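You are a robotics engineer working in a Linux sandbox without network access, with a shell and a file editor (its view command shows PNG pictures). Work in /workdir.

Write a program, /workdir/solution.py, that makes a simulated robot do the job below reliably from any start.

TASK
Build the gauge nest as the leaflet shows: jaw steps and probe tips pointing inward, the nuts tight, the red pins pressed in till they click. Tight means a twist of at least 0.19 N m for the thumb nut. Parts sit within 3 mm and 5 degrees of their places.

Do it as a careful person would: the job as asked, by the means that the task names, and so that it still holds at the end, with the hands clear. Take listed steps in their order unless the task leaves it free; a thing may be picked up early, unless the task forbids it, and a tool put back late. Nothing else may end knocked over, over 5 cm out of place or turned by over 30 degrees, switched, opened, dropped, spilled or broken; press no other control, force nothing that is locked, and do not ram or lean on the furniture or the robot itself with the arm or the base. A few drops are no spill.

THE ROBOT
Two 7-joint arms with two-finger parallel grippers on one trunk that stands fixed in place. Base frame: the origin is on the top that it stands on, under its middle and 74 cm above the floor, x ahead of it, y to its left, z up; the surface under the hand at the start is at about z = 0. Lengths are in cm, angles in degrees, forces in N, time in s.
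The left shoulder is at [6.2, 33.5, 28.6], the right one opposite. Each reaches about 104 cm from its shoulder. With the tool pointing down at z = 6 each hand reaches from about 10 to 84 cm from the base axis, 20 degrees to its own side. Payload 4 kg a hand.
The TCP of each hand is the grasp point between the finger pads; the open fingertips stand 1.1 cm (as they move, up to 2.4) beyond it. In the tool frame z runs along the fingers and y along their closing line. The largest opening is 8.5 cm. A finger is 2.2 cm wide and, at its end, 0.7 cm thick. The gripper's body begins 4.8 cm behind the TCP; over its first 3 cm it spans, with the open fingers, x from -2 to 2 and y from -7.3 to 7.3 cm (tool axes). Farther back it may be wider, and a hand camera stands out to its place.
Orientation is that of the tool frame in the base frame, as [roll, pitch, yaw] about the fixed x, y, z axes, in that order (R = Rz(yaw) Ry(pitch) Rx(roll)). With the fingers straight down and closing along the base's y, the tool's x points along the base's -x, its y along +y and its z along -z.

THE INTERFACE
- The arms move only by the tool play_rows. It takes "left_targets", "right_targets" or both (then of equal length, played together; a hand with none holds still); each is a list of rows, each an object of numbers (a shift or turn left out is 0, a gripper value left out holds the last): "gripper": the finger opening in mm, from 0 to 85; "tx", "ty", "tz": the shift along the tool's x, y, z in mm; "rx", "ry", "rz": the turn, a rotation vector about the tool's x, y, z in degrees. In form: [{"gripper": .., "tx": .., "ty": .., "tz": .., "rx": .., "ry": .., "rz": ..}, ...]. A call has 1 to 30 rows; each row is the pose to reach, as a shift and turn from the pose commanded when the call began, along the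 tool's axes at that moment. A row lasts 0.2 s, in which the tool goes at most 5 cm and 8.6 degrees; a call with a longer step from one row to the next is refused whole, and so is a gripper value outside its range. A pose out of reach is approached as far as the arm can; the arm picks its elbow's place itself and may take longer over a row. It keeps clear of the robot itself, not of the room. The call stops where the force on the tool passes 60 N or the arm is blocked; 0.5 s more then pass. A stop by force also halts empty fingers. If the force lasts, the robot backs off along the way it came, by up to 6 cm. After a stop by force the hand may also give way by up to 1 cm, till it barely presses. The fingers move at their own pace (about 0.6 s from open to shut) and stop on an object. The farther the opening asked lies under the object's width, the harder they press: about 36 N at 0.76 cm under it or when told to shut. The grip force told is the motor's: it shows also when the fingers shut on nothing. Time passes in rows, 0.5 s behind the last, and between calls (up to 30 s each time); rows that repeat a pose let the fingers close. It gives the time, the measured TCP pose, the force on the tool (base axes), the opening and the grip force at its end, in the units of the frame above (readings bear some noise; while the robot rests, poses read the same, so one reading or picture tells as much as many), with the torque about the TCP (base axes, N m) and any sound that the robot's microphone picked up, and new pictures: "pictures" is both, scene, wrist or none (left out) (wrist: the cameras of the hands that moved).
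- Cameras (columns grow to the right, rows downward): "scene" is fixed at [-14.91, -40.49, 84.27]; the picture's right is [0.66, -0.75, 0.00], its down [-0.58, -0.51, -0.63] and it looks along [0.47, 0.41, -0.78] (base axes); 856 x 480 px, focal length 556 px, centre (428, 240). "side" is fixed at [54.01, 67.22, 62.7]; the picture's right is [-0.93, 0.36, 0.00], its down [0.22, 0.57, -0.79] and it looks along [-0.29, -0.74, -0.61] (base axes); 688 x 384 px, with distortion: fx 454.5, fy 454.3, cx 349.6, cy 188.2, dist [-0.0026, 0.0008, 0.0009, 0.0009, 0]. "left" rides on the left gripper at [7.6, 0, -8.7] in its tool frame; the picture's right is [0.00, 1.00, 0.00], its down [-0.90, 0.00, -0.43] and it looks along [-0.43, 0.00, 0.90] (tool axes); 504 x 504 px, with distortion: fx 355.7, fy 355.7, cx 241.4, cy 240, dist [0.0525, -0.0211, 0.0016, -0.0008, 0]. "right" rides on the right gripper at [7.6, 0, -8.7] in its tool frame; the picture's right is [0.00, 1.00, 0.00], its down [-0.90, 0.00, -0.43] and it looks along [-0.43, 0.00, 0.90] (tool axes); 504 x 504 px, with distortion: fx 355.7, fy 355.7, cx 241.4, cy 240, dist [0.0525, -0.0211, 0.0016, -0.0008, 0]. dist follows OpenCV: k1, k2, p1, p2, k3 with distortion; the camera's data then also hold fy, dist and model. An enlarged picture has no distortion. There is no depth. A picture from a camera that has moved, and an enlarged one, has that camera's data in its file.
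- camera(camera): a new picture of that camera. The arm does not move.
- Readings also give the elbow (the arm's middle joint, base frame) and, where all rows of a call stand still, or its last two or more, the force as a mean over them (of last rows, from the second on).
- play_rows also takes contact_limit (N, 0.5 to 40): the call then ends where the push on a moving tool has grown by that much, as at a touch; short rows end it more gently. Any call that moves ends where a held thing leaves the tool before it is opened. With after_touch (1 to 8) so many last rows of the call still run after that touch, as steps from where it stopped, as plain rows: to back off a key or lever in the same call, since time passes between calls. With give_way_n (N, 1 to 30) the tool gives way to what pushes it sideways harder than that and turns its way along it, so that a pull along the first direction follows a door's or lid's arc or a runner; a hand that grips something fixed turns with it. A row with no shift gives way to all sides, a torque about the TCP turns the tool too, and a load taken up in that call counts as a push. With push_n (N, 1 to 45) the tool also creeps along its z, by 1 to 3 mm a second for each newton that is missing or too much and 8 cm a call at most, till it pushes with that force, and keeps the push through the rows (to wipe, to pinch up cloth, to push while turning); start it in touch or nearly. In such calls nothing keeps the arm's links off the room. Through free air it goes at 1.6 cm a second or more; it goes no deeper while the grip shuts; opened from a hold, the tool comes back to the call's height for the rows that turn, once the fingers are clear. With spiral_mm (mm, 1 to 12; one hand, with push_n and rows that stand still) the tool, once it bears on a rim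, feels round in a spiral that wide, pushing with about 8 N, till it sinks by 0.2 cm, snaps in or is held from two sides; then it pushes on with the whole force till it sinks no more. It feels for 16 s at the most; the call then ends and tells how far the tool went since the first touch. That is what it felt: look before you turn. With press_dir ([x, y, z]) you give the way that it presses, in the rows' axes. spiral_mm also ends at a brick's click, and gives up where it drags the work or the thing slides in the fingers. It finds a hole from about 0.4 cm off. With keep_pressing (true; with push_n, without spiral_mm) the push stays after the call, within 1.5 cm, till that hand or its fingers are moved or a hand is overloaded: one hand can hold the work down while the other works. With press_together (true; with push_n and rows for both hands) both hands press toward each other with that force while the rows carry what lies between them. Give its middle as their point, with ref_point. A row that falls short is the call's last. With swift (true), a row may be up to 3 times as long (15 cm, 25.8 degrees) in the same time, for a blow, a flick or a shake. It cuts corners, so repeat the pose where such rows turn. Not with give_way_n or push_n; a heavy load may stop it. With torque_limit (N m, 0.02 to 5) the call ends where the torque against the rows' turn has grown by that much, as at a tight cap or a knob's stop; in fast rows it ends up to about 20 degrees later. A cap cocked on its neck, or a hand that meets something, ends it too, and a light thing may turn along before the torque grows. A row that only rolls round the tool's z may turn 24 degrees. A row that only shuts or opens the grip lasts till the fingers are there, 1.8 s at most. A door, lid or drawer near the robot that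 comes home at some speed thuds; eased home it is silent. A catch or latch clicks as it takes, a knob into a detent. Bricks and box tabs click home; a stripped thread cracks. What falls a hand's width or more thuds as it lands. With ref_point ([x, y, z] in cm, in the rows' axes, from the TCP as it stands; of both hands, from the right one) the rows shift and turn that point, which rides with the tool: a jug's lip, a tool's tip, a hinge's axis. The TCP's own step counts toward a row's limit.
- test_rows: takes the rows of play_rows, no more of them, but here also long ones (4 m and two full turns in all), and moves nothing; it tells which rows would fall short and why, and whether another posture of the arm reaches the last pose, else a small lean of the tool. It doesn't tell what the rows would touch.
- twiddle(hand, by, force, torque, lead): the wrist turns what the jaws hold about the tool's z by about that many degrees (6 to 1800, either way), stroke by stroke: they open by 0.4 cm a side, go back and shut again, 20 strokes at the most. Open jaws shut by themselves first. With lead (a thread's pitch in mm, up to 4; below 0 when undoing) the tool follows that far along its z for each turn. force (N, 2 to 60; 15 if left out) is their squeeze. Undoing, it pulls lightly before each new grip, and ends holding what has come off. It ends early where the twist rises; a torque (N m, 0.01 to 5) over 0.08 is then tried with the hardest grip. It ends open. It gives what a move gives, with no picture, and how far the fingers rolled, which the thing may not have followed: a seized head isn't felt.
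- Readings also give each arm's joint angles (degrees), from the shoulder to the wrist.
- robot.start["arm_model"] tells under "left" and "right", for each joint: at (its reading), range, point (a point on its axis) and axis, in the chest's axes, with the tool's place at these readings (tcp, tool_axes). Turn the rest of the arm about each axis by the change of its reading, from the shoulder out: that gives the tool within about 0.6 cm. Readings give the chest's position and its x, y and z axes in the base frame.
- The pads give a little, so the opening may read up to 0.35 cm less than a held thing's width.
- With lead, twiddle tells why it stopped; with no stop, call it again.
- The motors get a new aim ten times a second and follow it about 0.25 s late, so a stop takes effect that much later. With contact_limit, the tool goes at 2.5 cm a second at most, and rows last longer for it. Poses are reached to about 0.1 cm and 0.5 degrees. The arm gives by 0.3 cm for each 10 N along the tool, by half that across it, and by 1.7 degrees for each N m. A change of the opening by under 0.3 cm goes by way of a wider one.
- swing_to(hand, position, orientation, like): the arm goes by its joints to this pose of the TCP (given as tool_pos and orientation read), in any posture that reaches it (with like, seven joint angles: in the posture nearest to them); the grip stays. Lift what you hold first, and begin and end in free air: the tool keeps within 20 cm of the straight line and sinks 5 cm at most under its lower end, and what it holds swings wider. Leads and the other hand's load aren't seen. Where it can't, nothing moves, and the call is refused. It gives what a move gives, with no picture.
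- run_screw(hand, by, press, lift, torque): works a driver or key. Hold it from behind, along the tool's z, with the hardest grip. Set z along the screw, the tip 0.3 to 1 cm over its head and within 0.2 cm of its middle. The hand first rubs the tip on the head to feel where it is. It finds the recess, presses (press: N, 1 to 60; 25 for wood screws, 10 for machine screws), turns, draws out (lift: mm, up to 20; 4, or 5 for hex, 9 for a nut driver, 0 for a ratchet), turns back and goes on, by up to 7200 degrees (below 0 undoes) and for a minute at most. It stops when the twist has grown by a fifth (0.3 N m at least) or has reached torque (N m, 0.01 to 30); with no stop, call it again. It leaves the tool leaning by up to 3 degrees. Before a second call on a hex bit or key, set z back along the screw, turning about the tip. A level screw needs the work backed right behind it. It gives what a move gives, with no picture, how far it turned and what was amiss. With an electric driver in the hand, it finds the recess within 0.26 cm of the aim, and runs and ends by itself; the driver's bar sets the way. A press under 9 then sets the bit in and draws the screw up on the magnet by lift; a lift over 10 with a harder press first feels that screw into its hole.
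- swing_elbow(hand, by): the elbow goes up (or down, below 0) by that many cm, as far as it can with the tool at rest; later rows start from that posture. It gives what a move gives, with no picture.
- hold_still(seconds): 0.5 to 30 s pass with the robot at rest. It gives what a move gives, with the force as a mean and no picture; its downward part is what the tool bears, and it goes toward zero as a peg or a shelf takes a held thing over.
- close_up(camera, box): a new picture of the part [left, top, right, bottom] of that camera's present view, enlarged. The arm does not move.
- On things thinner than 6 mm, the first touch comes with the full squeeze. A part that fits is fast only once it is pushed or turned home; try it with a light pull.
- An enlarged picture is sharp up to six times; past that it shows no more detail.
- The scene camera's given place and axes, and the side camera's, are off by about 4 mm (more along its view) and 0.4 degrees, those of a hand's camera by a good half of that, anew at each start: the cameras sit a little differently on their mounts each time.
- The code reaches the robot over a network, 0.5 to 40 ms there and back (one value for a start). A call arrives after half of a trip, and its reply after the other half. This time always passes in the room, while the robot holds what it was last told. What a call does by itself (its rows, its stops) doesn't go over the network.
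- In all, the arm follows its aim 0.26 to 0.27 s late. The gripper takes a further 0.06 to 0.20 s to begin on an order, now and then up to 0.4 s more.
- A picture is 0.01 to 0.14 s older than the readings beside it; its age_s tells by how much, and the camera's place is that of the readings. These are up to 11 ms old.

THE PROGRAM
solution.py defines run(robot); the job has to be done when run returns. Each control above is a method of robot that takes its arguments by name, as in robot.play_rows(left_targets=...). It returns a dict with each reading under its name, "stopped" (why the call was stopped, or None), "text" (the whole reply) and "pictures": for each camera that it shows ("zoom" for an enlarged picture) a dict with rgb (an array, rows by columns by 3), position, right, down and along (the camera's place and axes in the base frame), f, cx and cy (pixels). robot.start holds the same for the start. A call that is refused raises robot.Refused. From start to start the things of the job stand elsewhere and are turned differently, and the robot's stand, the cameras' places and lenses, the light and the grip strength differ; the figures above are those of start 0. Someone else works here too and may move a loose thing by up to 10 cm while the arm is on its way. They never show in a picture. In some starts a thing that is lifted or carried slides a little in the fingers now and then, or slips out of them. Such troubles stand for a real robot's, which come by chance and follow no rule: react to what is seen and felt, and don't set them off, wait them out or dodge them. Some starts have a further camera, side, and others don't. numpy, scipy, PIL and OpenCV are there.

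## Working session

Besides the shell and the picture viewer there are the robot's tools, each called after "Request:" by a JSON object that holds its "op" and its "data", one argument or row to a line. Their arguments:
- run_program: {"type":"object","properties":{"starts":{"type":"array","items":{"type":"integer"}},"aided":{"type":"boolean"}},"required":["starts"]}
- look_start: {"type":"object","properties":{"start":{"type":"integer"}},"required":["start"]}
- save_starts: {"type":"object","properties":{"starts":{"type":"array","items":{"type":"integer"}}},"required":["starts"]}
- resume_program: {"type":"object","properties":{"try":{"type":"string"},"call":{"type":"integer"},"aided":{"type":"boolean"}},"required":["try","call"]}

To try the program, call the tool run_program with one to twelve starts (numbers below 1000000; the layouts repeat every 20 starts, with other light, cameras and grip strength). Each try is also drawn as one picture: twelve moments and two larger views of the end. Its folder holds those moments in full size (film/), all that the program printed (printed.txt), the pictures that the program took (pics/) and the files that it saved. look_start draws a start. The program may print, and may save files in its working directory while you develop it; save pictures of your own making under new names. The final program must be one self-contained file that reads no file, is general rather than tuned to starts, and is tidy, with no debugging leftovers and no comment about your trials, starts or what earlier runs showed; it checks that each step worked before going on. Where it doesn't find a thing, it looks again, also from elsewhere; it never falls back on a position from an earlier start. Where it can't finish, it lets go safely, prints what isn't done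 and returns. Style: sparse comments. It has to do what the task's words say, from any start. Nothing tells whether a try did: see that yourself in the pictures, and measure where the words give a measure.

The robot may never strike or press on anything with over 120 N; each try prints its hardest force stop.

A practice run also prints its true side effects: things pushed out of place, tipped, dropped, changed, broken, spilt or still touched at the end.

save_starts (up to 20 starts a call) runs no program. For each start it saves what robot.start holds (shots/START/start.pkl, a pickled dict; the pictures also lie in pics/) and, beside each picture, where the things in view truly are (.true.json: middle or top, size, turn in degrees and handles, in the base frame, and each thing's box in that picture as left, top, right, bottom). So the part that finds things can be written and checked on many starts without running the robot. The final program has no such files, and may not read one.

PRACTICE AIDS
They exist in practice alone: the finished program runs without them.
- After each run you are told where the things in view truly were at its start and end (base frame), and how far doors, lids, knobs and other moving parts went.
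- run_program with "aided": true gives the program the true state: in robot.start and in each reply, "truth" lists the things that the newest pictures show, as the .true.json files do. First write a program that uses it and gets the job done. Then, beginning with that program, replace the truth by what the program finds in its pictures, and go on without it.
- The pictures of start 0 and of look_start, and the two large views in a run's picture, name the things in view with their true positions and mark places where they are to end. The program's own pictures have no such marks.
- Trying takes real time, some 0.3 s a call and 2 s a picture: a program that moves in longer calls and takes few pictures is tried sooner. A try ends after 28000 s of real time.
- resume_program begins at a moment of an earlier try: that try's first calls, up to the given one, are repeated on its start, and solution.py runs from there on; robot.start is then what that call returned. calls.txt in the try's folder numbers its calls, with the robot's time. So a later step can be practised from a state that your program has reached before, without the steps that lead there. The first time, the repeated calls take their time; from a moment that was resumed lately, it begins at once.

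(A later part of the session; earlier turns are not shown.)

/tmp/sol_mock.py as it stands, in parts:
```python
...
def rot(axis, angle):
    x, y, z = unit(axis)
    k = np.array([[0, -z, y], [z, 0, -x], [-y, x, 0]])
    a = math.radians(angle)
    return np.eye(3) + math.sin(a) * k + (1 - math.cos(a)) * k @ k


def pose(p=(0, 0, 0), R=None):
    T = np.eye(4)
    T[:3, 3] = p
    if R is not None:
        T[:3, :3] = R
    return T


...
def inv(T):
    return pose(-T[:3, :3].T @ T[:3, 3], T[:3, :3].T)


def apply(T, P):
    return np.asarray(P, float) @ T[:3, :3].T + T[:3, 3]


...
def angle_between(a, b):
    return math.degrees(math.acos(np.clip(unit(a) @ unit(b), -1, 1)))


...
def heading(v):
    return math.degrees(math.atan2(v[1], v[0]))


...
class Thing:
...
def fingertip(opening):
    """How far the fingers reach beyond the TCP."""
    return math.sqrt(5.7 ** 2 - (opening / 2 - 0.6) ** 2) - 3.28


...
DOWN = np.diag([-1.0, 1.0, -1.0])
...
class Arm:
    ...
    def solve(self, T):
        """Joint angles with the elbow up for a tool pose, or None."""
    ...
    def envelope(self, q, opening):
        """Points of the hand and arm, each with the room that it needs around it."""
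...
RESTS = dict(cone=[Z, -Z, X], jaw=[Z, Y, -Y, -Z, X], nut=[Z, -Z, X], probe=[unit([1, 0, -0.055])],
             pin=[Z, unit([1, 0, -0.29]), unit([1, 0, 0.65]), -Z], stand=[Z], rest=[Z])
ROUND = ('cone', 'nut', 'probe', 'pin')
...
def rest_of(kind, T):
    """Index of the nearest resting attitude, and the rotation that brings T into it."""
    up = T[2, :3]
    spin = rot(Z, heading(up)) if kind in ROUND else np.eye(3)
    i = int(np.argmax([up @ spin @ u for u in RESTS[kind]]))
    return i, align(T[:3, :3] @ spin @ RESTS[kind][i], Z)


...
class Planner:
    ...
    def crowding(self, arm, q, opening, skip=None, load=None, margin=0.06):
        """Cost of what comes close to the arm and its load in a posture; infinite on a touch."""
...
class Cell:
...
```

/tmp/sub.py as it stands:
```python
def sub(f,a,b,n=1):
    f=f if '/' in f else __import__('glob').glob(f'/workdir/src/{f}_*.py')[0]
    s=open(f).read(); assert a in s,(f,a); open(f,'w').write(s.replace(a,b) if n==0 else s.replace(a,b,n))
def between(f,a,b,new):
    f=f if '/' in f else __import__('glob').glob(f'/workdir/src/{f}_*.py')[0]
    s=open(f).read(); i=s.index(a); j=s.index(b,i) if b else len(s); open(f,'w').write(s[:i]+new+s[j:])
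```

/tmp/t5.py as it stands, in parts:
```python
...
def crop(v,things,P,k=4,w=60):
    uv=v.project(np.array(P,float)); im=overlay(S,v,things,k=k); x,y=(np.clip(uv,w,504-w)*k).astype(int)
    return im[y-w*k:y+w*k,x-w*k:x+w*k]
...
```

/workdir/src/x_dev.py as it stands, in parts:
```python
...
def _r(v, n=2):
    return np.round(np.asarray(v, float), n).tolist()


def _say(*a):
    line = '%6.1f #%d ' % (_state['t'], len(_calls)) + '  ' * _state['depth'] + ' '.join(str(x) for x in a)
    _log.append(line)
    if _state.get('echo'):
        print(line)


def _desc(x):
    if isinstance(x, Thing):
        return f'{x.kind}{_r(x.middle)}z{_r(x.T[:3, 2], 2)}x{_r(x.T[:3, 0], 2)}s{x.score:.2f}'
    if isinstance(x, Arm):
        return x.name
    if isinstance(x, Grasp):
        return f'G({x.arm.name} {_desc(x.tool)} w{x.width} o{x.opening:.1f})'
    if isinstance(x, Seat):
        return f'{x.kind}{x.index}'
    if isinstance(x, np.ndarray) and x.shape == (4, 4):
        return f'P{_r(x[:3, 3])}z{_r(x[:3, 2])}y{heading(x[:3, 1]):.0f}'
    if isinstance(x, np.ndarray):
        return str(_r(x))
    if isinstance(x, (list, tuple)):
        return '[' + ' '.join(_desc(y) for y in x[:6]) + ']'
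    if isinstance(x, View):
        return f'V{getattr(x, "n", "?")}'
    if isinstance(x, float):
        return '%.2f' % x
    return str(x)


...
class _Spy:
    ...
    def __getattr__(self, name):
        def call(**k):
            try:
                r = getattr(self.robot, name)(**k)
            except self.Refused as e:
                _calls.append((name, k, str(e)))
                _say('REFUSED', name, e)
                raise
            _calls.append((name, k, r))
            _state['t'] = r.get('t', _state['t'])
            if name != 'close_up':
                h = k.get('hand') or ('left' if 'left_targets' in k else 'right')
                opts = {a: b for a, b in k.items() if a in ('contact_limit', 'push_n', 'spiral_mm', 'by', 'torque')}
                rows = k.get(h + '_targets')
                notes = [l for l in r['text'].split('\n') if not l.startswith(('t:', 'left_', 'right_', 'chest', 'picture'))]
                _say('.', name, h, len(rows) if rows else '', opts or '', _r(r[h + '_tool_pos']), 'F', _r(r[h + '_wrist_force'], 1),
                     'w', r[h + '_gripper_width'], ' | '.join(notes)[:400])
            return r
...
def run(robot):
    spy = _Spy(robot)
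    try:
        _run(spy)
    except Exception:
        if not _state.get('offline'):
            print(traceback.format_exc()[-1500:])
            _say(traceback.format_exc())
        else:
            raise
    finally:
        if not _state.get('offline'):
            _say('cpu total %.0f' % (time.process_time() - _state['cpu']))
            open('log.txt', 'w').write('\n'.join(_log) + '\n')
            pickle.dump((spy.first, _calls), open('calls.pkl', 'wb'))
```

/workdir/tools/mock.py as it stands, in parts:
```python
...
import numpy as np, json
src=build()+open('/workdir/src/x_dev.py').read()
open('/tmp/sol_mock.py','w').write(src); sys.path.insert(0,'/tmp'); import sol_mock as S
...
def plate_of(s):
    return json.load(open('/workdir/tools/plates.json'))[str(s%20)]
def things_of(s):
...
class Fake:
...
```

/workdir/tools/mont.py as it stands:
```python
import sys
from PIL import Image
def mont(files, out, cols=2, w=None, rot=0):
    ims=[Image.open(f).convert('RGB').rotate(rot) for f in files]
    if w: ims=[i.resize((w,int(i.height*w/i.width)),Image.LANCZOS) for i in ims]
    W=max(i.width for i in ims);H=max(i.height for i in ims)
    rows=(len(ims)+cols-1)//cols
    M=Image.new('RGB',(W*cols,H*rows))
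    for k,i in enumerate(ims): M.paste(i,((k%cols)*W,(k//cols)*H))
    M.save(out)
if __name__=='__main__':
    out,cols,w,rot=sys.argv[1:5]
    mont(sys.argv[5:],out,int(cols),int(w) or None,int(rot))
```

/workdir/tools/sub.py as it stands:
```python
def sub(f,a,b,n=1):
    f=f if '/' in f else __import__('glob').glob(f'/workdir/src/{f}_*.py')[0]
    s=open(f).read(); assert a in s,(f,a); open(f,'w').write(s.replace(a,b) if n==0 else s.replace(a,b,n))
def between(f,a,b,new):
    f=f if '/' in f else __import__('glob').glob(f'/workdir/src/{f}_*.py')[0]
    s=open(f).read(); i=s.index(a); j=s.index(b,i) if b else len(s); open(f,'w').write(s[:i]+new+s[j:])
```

```bash
cd /workdir; grep -n -m3 TROUBLE runs/012_start7/log.txt; n=$(grep -n -m1 TROUBLE runs/012_start7/log.txt | cut -d: -f1); sed -n "$((n-22)),$((n+40))p" runs/012_start7/log.txt | sed "s/[a-z]* joints allow a turn about the tool's z of: [^]]*]//" | cut -c1-220
```

```text
377: 373.6 #188     !! TROUBLE the nut slipped out
397: 385.9 #196       !! TROUBLE no way to take the nut
509: 840.5 #257       !! TROUBLE no way to take the nut
 347.5 #176       <- confirm True  cpu0.4
 347.5 #176 step
 347.5 #176   pick nut[37.79, -22.77, 0.86]z[-0.0, -0.0, 1.0]x[0.34, -0.94, 0.0]s0.88 [nut0 nut1 nut2]
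 347.5 #176     approach nut[37.79, -22.77, 0.86]z[-0.0, -0.0, 1.0]x[0.34, -0.94, 0.0]s0.88 [nut0 nut1 nut2]
 347.5 #176       <- grasp nut[37.79, -22.77, 0.86]z[-0.0, -0.0, 1.0]x[0.34, -0.94, 0.0]s0.88 G(left P[37.79, -22.77, 2.99]z[-0.0, 0.0, -1.0]y97 w2.42 o3.9)  cpu1.3
 347.5 #176       go left P[37.79, -22.77, 14.99]z[-0.0, 0.0, -1.0]y97
 347.5 #176         go right P[32.0, -36.0, 30.0]z[0.1, 0.14, -0.98]y-37
 357.1 #177           . swing_to right   [32.03, -36.0, 30.01] F [-0.6, 0.1, -0.4] w 2.55 
 362.5 #178         . swing_to left   [37.82, -22.8, 17.95] F [0.0, 0.0, 0.4] w 8.53 
 363.5 #179         . swing_to left   [37.83, -22.79, 14.93] F [-0.7, -0.9, 0.0] w 8.53 
 363.5 #180       look left V180 f363
 363.5 #181       look left V181 f1795
 363.5 #181       <- examine nut[37.73, -22.82, 0.86]z[0.0, 0.0, 1.0]x[0.2, -0.98, -0.0]s0.83 True  cpu0.6
 363.5 #181       <- grasp nut[37.73, -22.82, 0.86]z[0.0, 0.0, 1.0]x[0.2, -0.98, -0.0]s0.83 G(left P[37.73, -22.82, 2.99]z[-0.0, 0.0, -1.0]y93 w2.42 o3.9)  cpu0.5
 363.5 #181     <- approach G(left P[37.73, -22.82, 2.99]z[-0.0, 0.0, -1.0]y93 w2.42 o3.9)  cpu4.1
 367.0 #182     . play_rows left 1  [37.82, -22.78, 14.96] F [-0.5, 0.0, 0.8] w 3.92 
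 368.3 #183     . play_rows left 4  [37.72, -22.8, 5.26] F [-0.6, -0.2, 0.6] w 3.92 
 368.3 #184     look left V184 f1519
 370.3 #185     . play_rows left 5 {'contact_limit': 6} [37.7, -22.76, 2.97] F [-0.9, 0.1, -0.7] w 3.92 
 371.5 #186     . play_rows left 1  [37.7, -22.74, 3.03] F [-0.9, 0.7, -0.4] w 2.48 
 372.6 #187     . play_rows left 3  [37.67, -22.79, 4.47] F [-0.7, -0.1, -0.8] w 2.48 
 373.6 #188     . play_rows left 2  [37.73, -22.74, 9.98] F [0.0, -0.1, 0.2] w 0.0 
 373.6 #188     !! TROUBLE the nut slipped out
 373.6 #188 recover
 374.7 #189   . play_rows left 1  [37.74, -22.84, 9.97] F [-0.2, 0.7, -0.3] w 3.38 
 375.6 #190   . play_rows left 2  [37.73, -22.77, 14.03] F [-0.1, 0.7, -0.5] w 3.38 
 375.6 #190   scan [37.73, -22.77, 0.0]
 375.6 #190     go right P[38.02, -21.4, 19.08]z[0.04, 0.2, -0.98]y-12
 375.6 #190       go left P[32.0, 53.0, 30.0]z[0.16, -0.07, -0.98]y-112
 381.1 #191         . swing_to left   [31.98, 53.05, 29.96] F [-0.5, 0.2, -0.9] w 3.38 
 383.0 #192       . swing_to right   [38.06, -21.31, 19.03] F [-0.1, 0.2, 0.5] w 2.55 
 384.4 #193     . play_rows right 1  [38.05, -21.35, 19.02] F [-0.6, 0.3, 0.1] w 8.52 
 384.4 #194     look right V194 f363
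 384.4 #194     <- add nut[39.42, -25.35, 0.86]z[-0.0, -0.0, -1.0]x[-1.0, 0.01, 0.0]s0.79 True  cpu0.0
 384.4 #194   scan [38.05, -21.35, 0.0]
 384.4 #194     go right P[38.29, -19.97, 19.08]z[0.04, 0.2, -0.98]y-10
 385.9 #195       . swing_to right   [38.26, -19.95, 19.03] F [0.5, 0.2, 0.1] w 8.52 
 385.9 #196     look right V196 f363
 385.9 #196 step
 385.9 #196   pick nut[39.43, -25.39, 0.86]z[-0.0, 0.0, -1.0]x[-1.0, 0.03, 0.0]s0.78 [nut0 nut1 nut2]
 385.9 #196     approach nut[39.43, -25.39, 0.86]z[-0.0, 0.0, -1.0]x[-1.0, 0.03, 0.0]s0.78 [nut0 nut1 nut2]
 385.9 #196       <- grasp nut[39.43, -25.39, 0.86]z[-0.0, 0.0, -1.0]x[-1.0, 0.03, 0.0]s0.78 None  cpu0.5
 385.9 #196       !! TROUBLE no way to take the nut
 385.9 #196 recover
 385.9 #196   scan [38.26, -19.95, 0.0]
 385.9 #196     go right P[38.45, -18.57, 19.08]z[0.03, 0.21, -0.98]y-8
 387.9 #197       . swing_to right   [38.42, -18.57, 19.04] F [-0.3, -0.1, -0.5] w 8.52 
 387.9 #198     look right V198 f363
 387.9 #198 step
 387.9 #198   pick nut[52.97, -23.12, 0.86]z[0.0, -0.0, 1.0]x[-0.21, 0.98, 0.0]s0.88 [nut0 nut1 nut2]
 387.9 #198     approach nut[52.97, -23.12, 0.86]z[0.0, -0.0, 1.0]x[-0.21, 0.98, 0.0]s0.88 [nut0 nut1 nut2]
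 387.9 #198       <- grasp nut[52.97, -23.12, 0.86]z[0.0, -0.0, 1.0]x[-0.21, 0.98, 0.0]s0.88 G(right P[52.97, -23.12, 2.99]z[-0.0, -0.0, -1.0]y24 w2.42 o3.9)  cpu0.7
 387.9 #198       go right P[52.97, -23.12, 14.99]z[-0.0, -0.0, -1.0]y24
 391.3 #199         . swing_to right   [53.0, -23.12, 14.93] F [-0.4, 0.0, 0.0] w 8.52 
 391.3 #200       look right V200 f363
 391.3 #201       look right V201 f1795
 391.3 #201       <- examine nut[53.0, -23.09, 0.86]z[0.0, -0.0, 1.0]x[-0.64, 0.77, 0.0]s0.83 True  cpu0.6
 391.3 #201       <- grasp nut[53.0, -23.09, 0.86]z[0.0, -0.0, 1.0]x[-0.64, 0.77, 0.0]s0.83 G(right P[53.0, -23.09, 2.99]z[-0.0, -0.0, -1.0]y26 w2.42 o3.9)  cpu0.6
 391.3 #201     <- approach G(right P[53.0, -23.09, 2.99]z[-0.0, -0.0, -1.0]y26 w2.42 o3.9)  cpu2.6
 394.4 #202     . play_rows right 1  [52.99, -23.1, 14.98] F [-0.2, -0.7, -0.3] w 3.97 
 395.7 #203     . play_rows right 4  [52.99, -23.05, 5.31] F [0.4, 1.0, 0.2] w 3.97 
 395.7 #204     look right V204 f1522
 397.6 #205     . play_rows right 5 {'contact_limit': 6} [52.98, -23.09, 2.92] F [-0.1, 0.4, -0.2] w 3.97 
```

```bash
cd /workdir; export OMP_NUM_THREADS=1 OPENBLAS_NUM_THREADS=1; python - <<'EOF'
import sys; sys.path[:0]=['tools']
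from sub import *
sub('src/x_dev.py','''def _desc(x):''','''_print = print


def print(*a):
    _say('PRINT', *a)
    if not str(a[0]).startswith('Trying'):
        _print(*a)


def _desc(x):''')
sub('src/x_dev.py',"        print(line)","        _print(line)")
sub('src/x_dev.py',"'picture'))]","'picture', 'left joints', 'right joints'))]")
sub('src/x_dev.py',"""        return f'{x.kind}{_r(x.middle)}z{_r(x.T[:3, 2], 2)}x{_r(x.T[:3, 0], 2)}s{x.score:.2f}'""","""        att = rest_of(x.kind, x.T)[0] if x.kind in RESTS else 0
        d = x.T[:3, 2 if x.kind in ROUND else 0]
        return f'{x.kind}{_r(x.middle)}' + (f'a{att}' if att else '') + (f'h{heading(d):.0f}e{90 - angle_between(d, Z):.0f}' if d[2] < .999 else '') + f's{x.score:.2f}'""")
sub('src/x_dev.py',"return f'P{_r(x[:3, 3])}z{_r(x[:3, 2])}y{heading(x[:3, 1]):.0f}'","return f'P{_r(x[:3, 3])}y{heading(x[:3, 1]):.0f}t{angle_between(x[:3, 2], -Z):.0f}'")
sub('src/x_dev.py',"return np.round(np.asarray(v, float), n).tolist()","return str((np.round(np.asarray(v, float), n) + 0.0).tolist()).replace(' ', '')")
sub('src/x_dev.py',"""            _say('cpu total""","""            _print('troubles:', dict(collections.Counter(l.split('TROUBLE ')[1][:40] for l in _log if 'TROUBLE' in l)))
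            _say('cpu total""")
EOF
for n in 1 6 8 10 11 14 16 17; do grep -m1 -B2 'TROUBLE no free' /tmp/mock$n.txt | cut -c1-150; echo; done; grep -B6 -m1 refused runs/012_start7/log.txt | cut -c1-150;  grep  -m1 'stopped in' runs/012_start7/log.txt | cut -d'|' -f2-; grep  twiddle runs/012_start7/log.txt | cut -c1-400
```

```text
 115.7 #343         go right P[32.0, -36.0, 30.0]z[0.1, 0.14, -0.98]y-37
 118.0 #344           . swing_to right   [32.0, -36.0, 30.0] F [-0.4, -0.5, 0.5] w 2.09 
 118.0 #344         !! TROUBLE no free way for the left arm

 317.0 #1702       <- grasp pin[32.3, -17.34, 1.11]z[0.05, -0.96, -0.28]x[0.01, -0.28, 0.96]s0.00 G(left P[32.32, -17.8, 3.2]z[-0.01, 0.21, -0.98]y-17
 317.0 #1702       go left P[32.32, -17.8, 10.2]z[-0.01, 0.21, -0.98]y-177
 317.0 #1702         !! TROUBLE no free way for the left arm

 190.3 #1854         go right P[32.0, -36.0, 30.0]z[0.1, 0.14, -0.98]y-37
 198.5 #1855           . swing_to right   [32.0, -36.0, 30.0] F [-0.3, 1.4, 0.3] w 2.58 
 198.5 #1855         !! TROUBLE no free way for the left arm

 329.1 #3788       <- grasp pin[26.6, -30.1, 1.5]z[0.0, 0.0, 1.0]x[0.36, 0.93, 0.0]s0.00 G(left P[26.32, -29.75, 4.52]z[0.13, -0.16, -0.98]y-141 w1.49
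 329.1 #3788       go left P[26.32, -29.75, 11.52]z[0.13, -0.16, -0.98]y-141
 329.1 #3788         !! TROUBLE no free way for the left arm

 191.1 #121         go right P[32.0, -36.0, 30.0]z[0.1, 0.14, -0.98]y-37
 194.9 #122           . swing_to right   [32.0, -36.0, 30.0] F [0.6, 0.0, 0.6] w 2.58 
 194.9 #122         !! TROUBLE no free way for the left arm

 310.7 #886   deliver right [probe0 probe2]
 310.7 #886     go right P[40.75, 18.0, 7.95]z[-0.05, -0.0, -1.0]y-90
 310.7 #886       !! TROUBLE no free way for the right arm

 212.4 #3675         go right P[32.0, -36.0, 30.0]z[0.1, 0.14, -0.98]y-37
 216.7 #3676           . swing_to right   [32.0, -36.0, 30.0] F [0.0, 0.3, 0.1] w 2.58 
 216.7 #3676         !! TROUBLE no free way for the left arm

 323.4 #4044       <- grasp probe[12.08, 22.87, 0.78]z[0.86, -0.5, -0.05]x[-0.05, 0.03, -1.0]s0.00 G(right P[12.89, 22.4, 2.85]z[0.0, 0.0, -1.0]y-120 
 323.4 #4044       go right P[12.89, 22.4, 14.85]z[0.0, 0.0, -1.0]y-120
 323.4 #4044         !! TROUBLE no free way for the right arm

 931.4 #336       <- grasp nut[39.42, -25.36, 0.86]z[-0.0, -0.0, -1.0]x[-0.99, -0.11, 0.0]s0.68 None  cpu0.3
 931.4 #336       !! TROUBLE no way to take the nut
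 931.4 #336 recover
 931.4 #336   scan [4.44, -2.65, 0.0]
 931.4 #336     go left P[3.26, -1.9, 19.08]z[-0.18, 0.11, -0.98]y57
 931.4 #337       REFUSED swing_to it found no way there; nothing moved
 931.4 #337       !! TROUBLE swing_to was refused: it found no way there; nothing moved
 stopped in row 12 (left hand): the force on the tool changed by as much as was asked; the commanded pose now lies on the row's line, as far along as the tool got
 499.3 #223         . twiddle right  {'by': 1800, 'torque': 0.28} [36.17, 12.45, 6.18] F [-0.7, 0.6, -0.6] w 3.68 fingers rolled: 980.0 | strokes: 6
 571.5 #224         . twiddle right  {'by': 1800, 'torque': 0.28} [36.21, 12.46, 5.98] F [-0.1, 0.3, -0.1] w 3.68 fingers rolled: 900.0 | strokes: 6
 611.4 #225         . twiddle right  {'by': 1800, 'torque': 0.28} [36.22, 12.43, 5.91] F [-0.6, 0.7, 0.9] w 3.68 fingers rolled: 323.0 | strokes: 4 | stopped: the twist at the wrist rose to the torque asked for
 705.9 #252         . twiddle right  {'by': 1800, 'torque': 0.28} [26.64, 18.08, 6.73] F [-0.1, -0.3, 0.0] w 3.82 fingers rolled: 850.0 | strokes: 6
 777.6 #253         . twiddle right  {'by': 1800, 'torque': 0.28} [26.59, 18.02, 6.54] F [-0.3, 0.3, -0.1] w 3.75 fingers rolled: 900.0 | strokes: 6
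 838.4 #254         . twiddle right  {'by': 1800, 'torque': 0.28} [26.5, 17.99, 6.57] F [0.1, -0.1, 0.2] w 3.8 fingers rolled: 477.0 | strokes: 6 | stopped: the twist at the wrist rose to the torque asked for
```

```bash
cd /workdir; export OMP_NUM_THREADS=1 OPENBLAS_NUM_THREADS=1; for n in 2 9 15 17 18; do grep -m1 -B1 'TROUBLE no way' /tmp/mock$n.txt | head -1| cut -c1-150; done; grep -E ' (pick|release) ' /tmp/mock15.txt | grep -v '<-' | sed -n 1,12p | cut -c1-110;  grep -E ' (pick|release) ' /tmp/mock18.txt | grep -v '<-' | sed -n 15,26p | cut -c1-110; python - <<'EOF'
import sys; sys.path[:0]=['tools']
from mont import mont
from PIL import Image
ims=[]
for s in (2,9,15,17,18,13):
    im=Image.open(f'shots/{s}/pics/'+[f for f in __import__('os').listdir(f'shots/{s}/pics') if f.endswith('scene.png')][0]).crop((200,110,620,400)).resize((630,435),Image.LANCZOS); im.save(f'/tmp/s{s}.png'); ims.append(f'/tmp/s{s}.png')
mont(ims,'v/a.png',3)
EOF
```

```text
 418.4 #625       <- grasp pin[50.32, -0.69, 1.0]z[0.62, 0.56, 0.54]x[-0.41, -0.36, 0.84]s0.00 None  cpu1.1
  69.6 #3314       <- grasp probe[30.13, 11.62, 0.8]z[-0.73, -0.68, 0.0]x[-0.0, -0.0, -1.0]s0.00 None  cpu1.4
 104.8 #2763       <- grasp probe[37.38, 12.43, 2.0]z[0.54, -0.84, 0.0]x[0.0, -0.0, -1.0]s0.00 None  cpu16.9
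 325.5 #4046       <- grasp probe[42.68, 26.53, 0.8]z[0.63, -0.78, 0.0]x[0.0, -0.0, -1.0]s0.00 None  cpu0.8
 584.5 #4595       <- grasp probe[26.13, 22.91, 0.78]z[0.46, -0.81, -0.05]x[-0.02, 0.04, -0.99]s0.00 None  cpu0.3
  76.3 #2749   pick probe[24.28, 14.63, 2.1]z[0.47, -0.88, 0.0]x[0.0, -0.0, -1.0]s0.00 []
 102.0 #2760     release right P[13.96, 23.0, 0.78]z[-1.0, 0.0, -0.05]y-90 None
 104.8 #2763   pick probe[37.38, 12.43, 2.0]z[0.54, -0.84, 0.0]x[0.0, -0.0, -1.0]s0.00 []
 107.6 #2766   pick probe[37.38, 12.43, 2.0]z[0.54, -0.84, 0.0]x[0.0, -0.0, -1.0]s0.00 []
 109.0 #2767   pick probe[37.38, 12.43, 2.0]z[0.54, -0.84, 0.0]x[0.0, -0.0, -1.0]s0.00 []
 109.9 #2768   pick cone[28.5, -16.5, 2.6]z[0.0, 0.0, 1.0]x[-0.9, -0.44, 0.0]s0.00 [cone0]
 125.2 #2780     release right P[33.0, 13.0, 1.2]z[0.0, 0.0, 1.0]y-90 cone0
 128.0 #2783   pick jaw[33.6, -27.0, 0.9]z[0.0, 0.0, 1.0]x[0.93, 0.37, 0.0]s0.00 [jaw0 jaw1 jaw2]
 144.9 #2796     release right P[27.62, 13.0, 1.2]z[0.0, 0.0, 1.0]y90 jaw1
 147.7 #2799   pick jaw[9.4, 11.7, 0.9]z[0.0, 0.0, 1.0]x[-0.34, -0.94, 0.0]s0.00 [jaw0 jaw2]
 165.1 #2812     release right P[35.69, 8.34, 1.2]z[0.0, 0.0, 1.0]y-150 jaw2
 167.9 #2815   pick jaw[58.3, -13.0, 0.9]z[0.0, 0.0, 1.0]x[-0.07, -1.0, 0.0]s0.00 [jaw0]
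 264.0 #4267   pick nut[47.7, -15.4, 0.86]z[0.0, 0.0, 1.0]x[0.57, -0.82, 0.0]s0.00 [nut0]
 277.3 #4279     release right P[36.21, 3.55, 3.0]z[0.0, -0.0, 1.0]y90 nut0
 282.0 #4285   pick probe[27.13, 12.49, 0.8]z[-0.92, 0.39, 0.0]x[-0.0, 0.0, -1.0]s0.00 [probe0 probe1 probe2]
 296.4 #4297     release right P[41.54, -2.0, 3.48]z[-1.0, 0.0, 0.0]y-90 probe0
 299.3 #4300   pick probe[26.23, 27.02, 0.8]z[-0.87, -0.48, 0.0]x[-0.0, -0.0, -1.0]s0.00 [probe1 probe2]
 315.8 #4312     release right P[28.73, 5.39, 3.48]z[0.5, -0.87, 0.0]y30 probe1
 318.7 #4315   pick probe[46.07, 24.12, 0.8]z[0.75, -0.66, 0.0]x[0.0, -0.0, -1.0]s0.00 [probe2]
 333.2 #4326     release right P[26.15, 22.88, 0.78]z[0.5, -0.86, -0.05]y30 None
 336.0 #4329   pick probe[26.13, 22.91, 0.78]z[0.5, -0.86, -0.05]x[-0.03, 0.05, -1.0]s0.00 [probe2]
 346.3 #4340     release right P[26.15, 22.88, 0.78]z[0.5, -0.86, -0.05]y30 None
 349.1 #4343   pick probe[26.13, 22.91, 0.78]z[0.5, -0.86, -0.05]x[-0.03, 0.05, -1.0]s0.00 [probe2]
 359.3 #4354     release right P[26.15, 22.88, 0.78]z[0.5, -0.86, -0.05]y30 None
```

View /workdir/v/a.png

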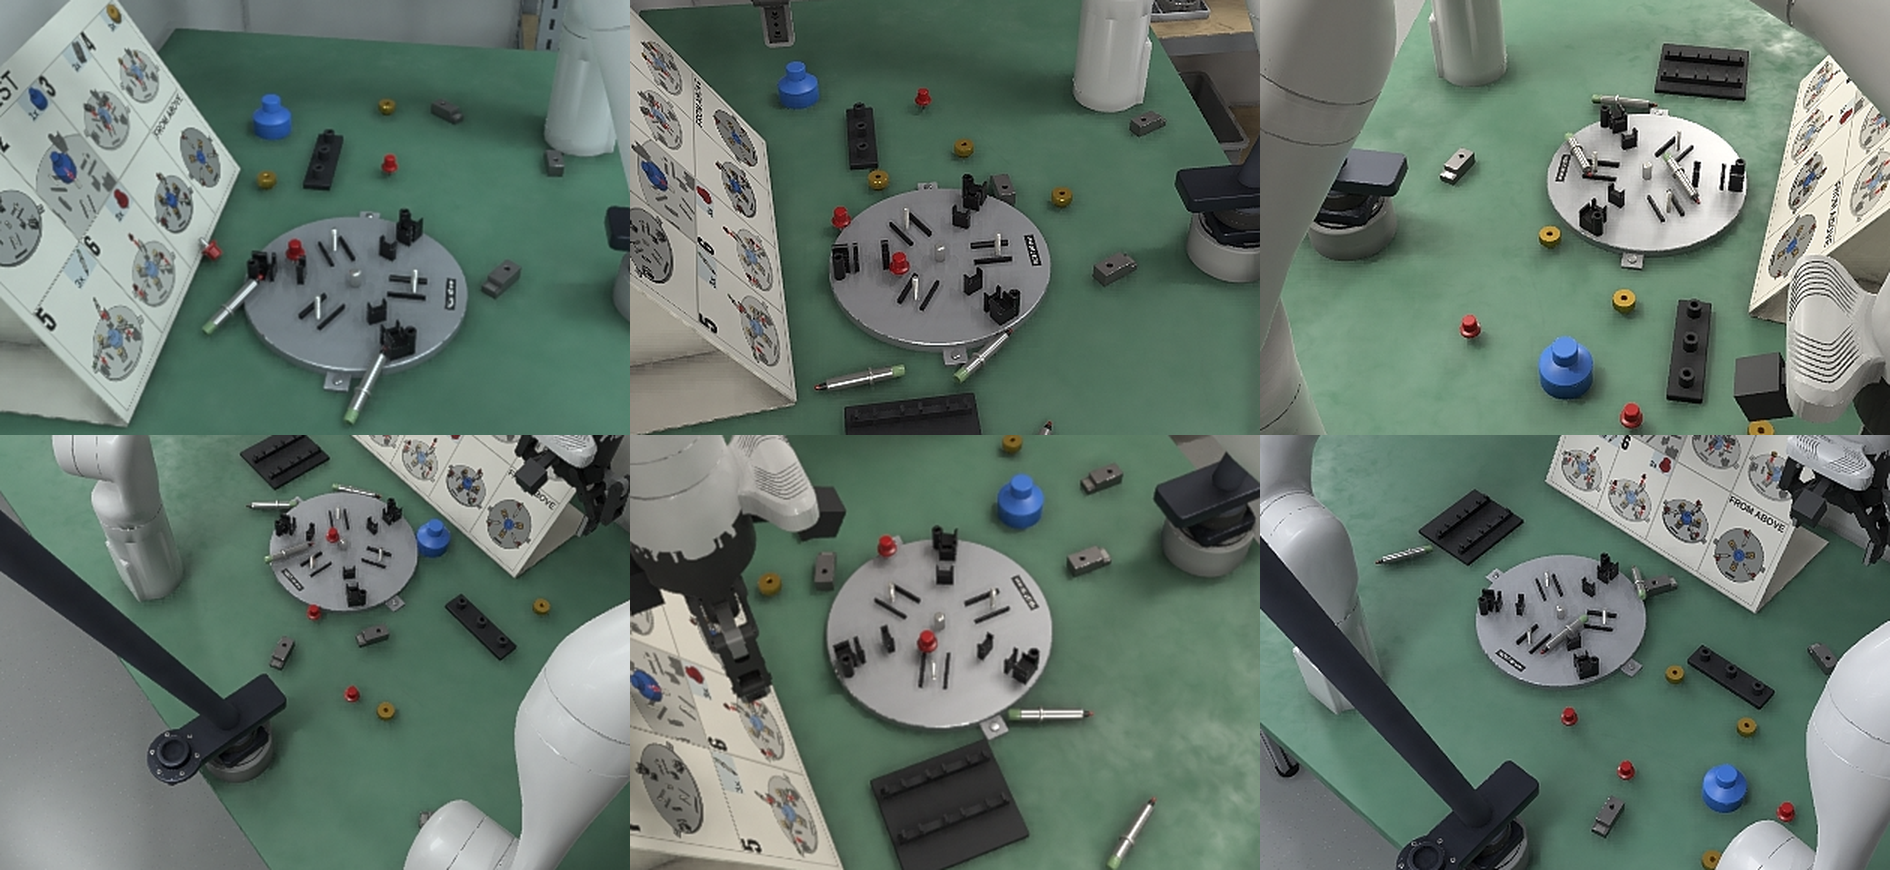

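```bash
cd /workdir; export OMP_NUM_THREADS=1 OPENBLAS_NUM_THREADS=1; cat > /tmp/d2.py <<'EOF'
import sys; sys.path[:0]=['/workdir/tools']
import mock; from mock import *
f=Fake(7); c=Cell(f); sc=c.scene; p=plate_of(7)
sc.plate=Thing('plate',pose([p[0],p[1],0])); sc.things=[sc.plate]+[t for t in things_of(7) if t.kind in('leaflet','stand','rest')]; sc.table=np.array([[-38,-64],[38,-64],[38,64],[-38,64]],float)+p[:2]
pl=c.planner
for xy in ([39.4,-25.3],[28,-8],[20,0]):
  for arm in c.arms:
    print(xy,arm.name)
    for tilt in (-70,-60,-56,-50,-45,-35,35,40,45,50,56):
        ok=[]
        for yaw in range(0,360,15):
            R=rot(Z,yaw)@DOWN@rot(Y,tilt); T=pose(np.r_[xy,1.3]-R[:,2]*(fingertip(2.42)-.05),R); q=arm.solve(T)
            ok.append('.' if q is None else 'x' if pl.crowding(arm,q,3.0)==math.inf else 'O')
        P,sl=arm.envelope(arm.solve(arm.home),3.0); P=apply(T@inv(arm.home),P[:-21]); sl=sl[:-21]
        print('  ',tilt,''.join(ok),'low %.2f %.2f'%(P[:,2].min(),(P[:,2]-sl).min()),np.round(apply(inv(T),P[(P[:,2]-sl).argmin()]),1))
    if xy[0]!=28: break
EOF
python /tmp/d2.py
```

```text
[39.4, -25.3] left
   -70 xx.............xxx.....x low -3.71 -4.51 [  9.8  -1.4 -10.1]
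   -60 xx.............xxx.....x low -1.04 -1.84 [ 9.2 -1.4 -8.8]
   -56 xx.............xxx.....x low -0.04 -0.84 [ 9.2 -1.4 -8.8]
   -50 Ox.............xOxx...OO low 0.45 0.45 [ 1.1 -1.9  2.3]
   -45 OxO...........OOOxx...OO low 0.51 0.51 [ 1.1 -1.9  2.3]
   -35 Oxx...........OOOOOO.OOO low 0.66 0.66 [ 1.1 -1.9  2.3]
   35 ..OOOOOOOOOOOxx......... low 0.66 0.66 [-1.1  1.9  2.3]
   40 ..OOOOOOOOOOOOx......... low 0.58 0.58 [-1.1  1.9  2.3]
   45 ..OOOOOOOOOOOxO......... low 0.51 0.51 [-1.1  1.9  2.3]
   50 ...xOOOOOOOOOx.......... low 0.45 0.45 [-1.1  1.9  2.3]
   56 ...xOOOOOOOOxx.......... low 0.38 0.38 [-1.1  1.9  2.3]
[28, -8] left
   -70 xxxx.........xxxx.x...x. low -3.71 -4.51 [  9.8  -1.4 -10.1]
   -60 xxxxx.......xxxxx.x..... low -1.04 -1.84 [ 9.2 -1.4 -8.8]
   -56 xxxxx......xxxxxx....... low -0.04 -0.84 [ 9.2 -1.4 -8.8]
   -50 xOOxxO.....xxxxOx....... low 0.45 0.45 [ 1.1 -1.9  2.3]
   -45 OOOxxOx..OOxxxxOO....... low 0.51 0.51 [ 1.1 -1.9  2.3]
   -35 OOOOOOxOOOOOOOOOOO.....O low 0.66 0.66 [ 1.1 -1.9  2.3]
   35 OOOOOOOOOOOOOOOOOO.....O low 0.66 0.66 [-1.1  1.9  2.3]
   40 OOOOOOO..OOOOOOOOO.....O low 0.58 0.58 [-1.1  1.9  2.3]
   45 OOOO.OO...OOOOOxxO.....O low 0.51 0.51 [-1.1  1.9  2.3]
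   50 OOOO.OO...xx.OOxxO.....O low 0.45 0.45 [-1.1  1.9  2.3]
   56 xxxO.OO...xx.OOxx......x low 0.38 0.38 [-1.1  1.9  2.3]
[28, -8] right
   -70 x.....xxxxxxxx....xxxxxx low -3.71 -4.51 [  9.8   1.4 -10.1]
   -60 x......xxxxxxxxxxxxxxxxx low -1.04 -1.84 [ 9.1  1.4 -8.8]
   -56 x......xxxxxxxxxxxxxxxxx low -0.04 -0.84 [ 9.1  1.4 -8.8]
   -50 .......OOOOxxxxOxxxxOOxx low 0.45 0.45 [1.1 1.9 2.3]
   -45 .......OOOOxxxxOOOxOOOOO low 0.51 0.51 [1.1 1.9 2.3]
   -35 .......OOOOOOOOOOOOOOOOO low 0.66 0.66 [1.1 1.9 2.3]
   35 ........OO............OO low 0.66 0.66 [-1.1 -1.9  2.3]
   40 ........................ low 0.58 0.58 [-1.1 -1.9  2.3]
   45 ........................ low 0.51 0.51 [-1.1 -1.9  2.3]
   50 ........................ low 0.45 0.45 [-1.1 -1.9  2.3]
   56 ............x........... low 0.38 0.38 [-1.1 -1.9  2.3]
[20, 0] left
   -70 xxxxx......xxxxxxx....xx low -3.71 -4.51 [  9.8  -1.4 -10.1]
   -60 xxxxxxxxxxxxxxxxx......x low -1.04 -1.84 [ 9.2 -1.4 -8.8]
   -56 xxxxxxxxxxxxxxxxx......x low -0.04 -0.84 [ 9.2 -1.4 -8.8]
   -50 xxxxxOOOOOOOOxxxx....... low 0.45 0.45 [ 1.1 -1.9  2.3]
   -45 xxxOOOOOOOOOOOOx........ low 0.51 0.51 [ 1.1 -1.9  2.3]
   -35 xxxOOOOOOOOOOOOO........ low 0.66 0.66 [ 1.1 -1.9  2.3]
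   35 OOO.O......x.xxOO....... low 0.66 0.66 [-1.1  1.9  2.3]
   40 OO..O......x..xO........ low 0.58 0.58 [-1.1  1.9  2.3]
   45 O...O......x...O........ low 0.51 0.51 [-1.1  1.9  2.3]
   50 ...........x............ low 0.45 0.45 [-1.1  1.9  2.3]
   56 ........................ low 0.38 0.38 [-1.1  1.9  2.3]
```

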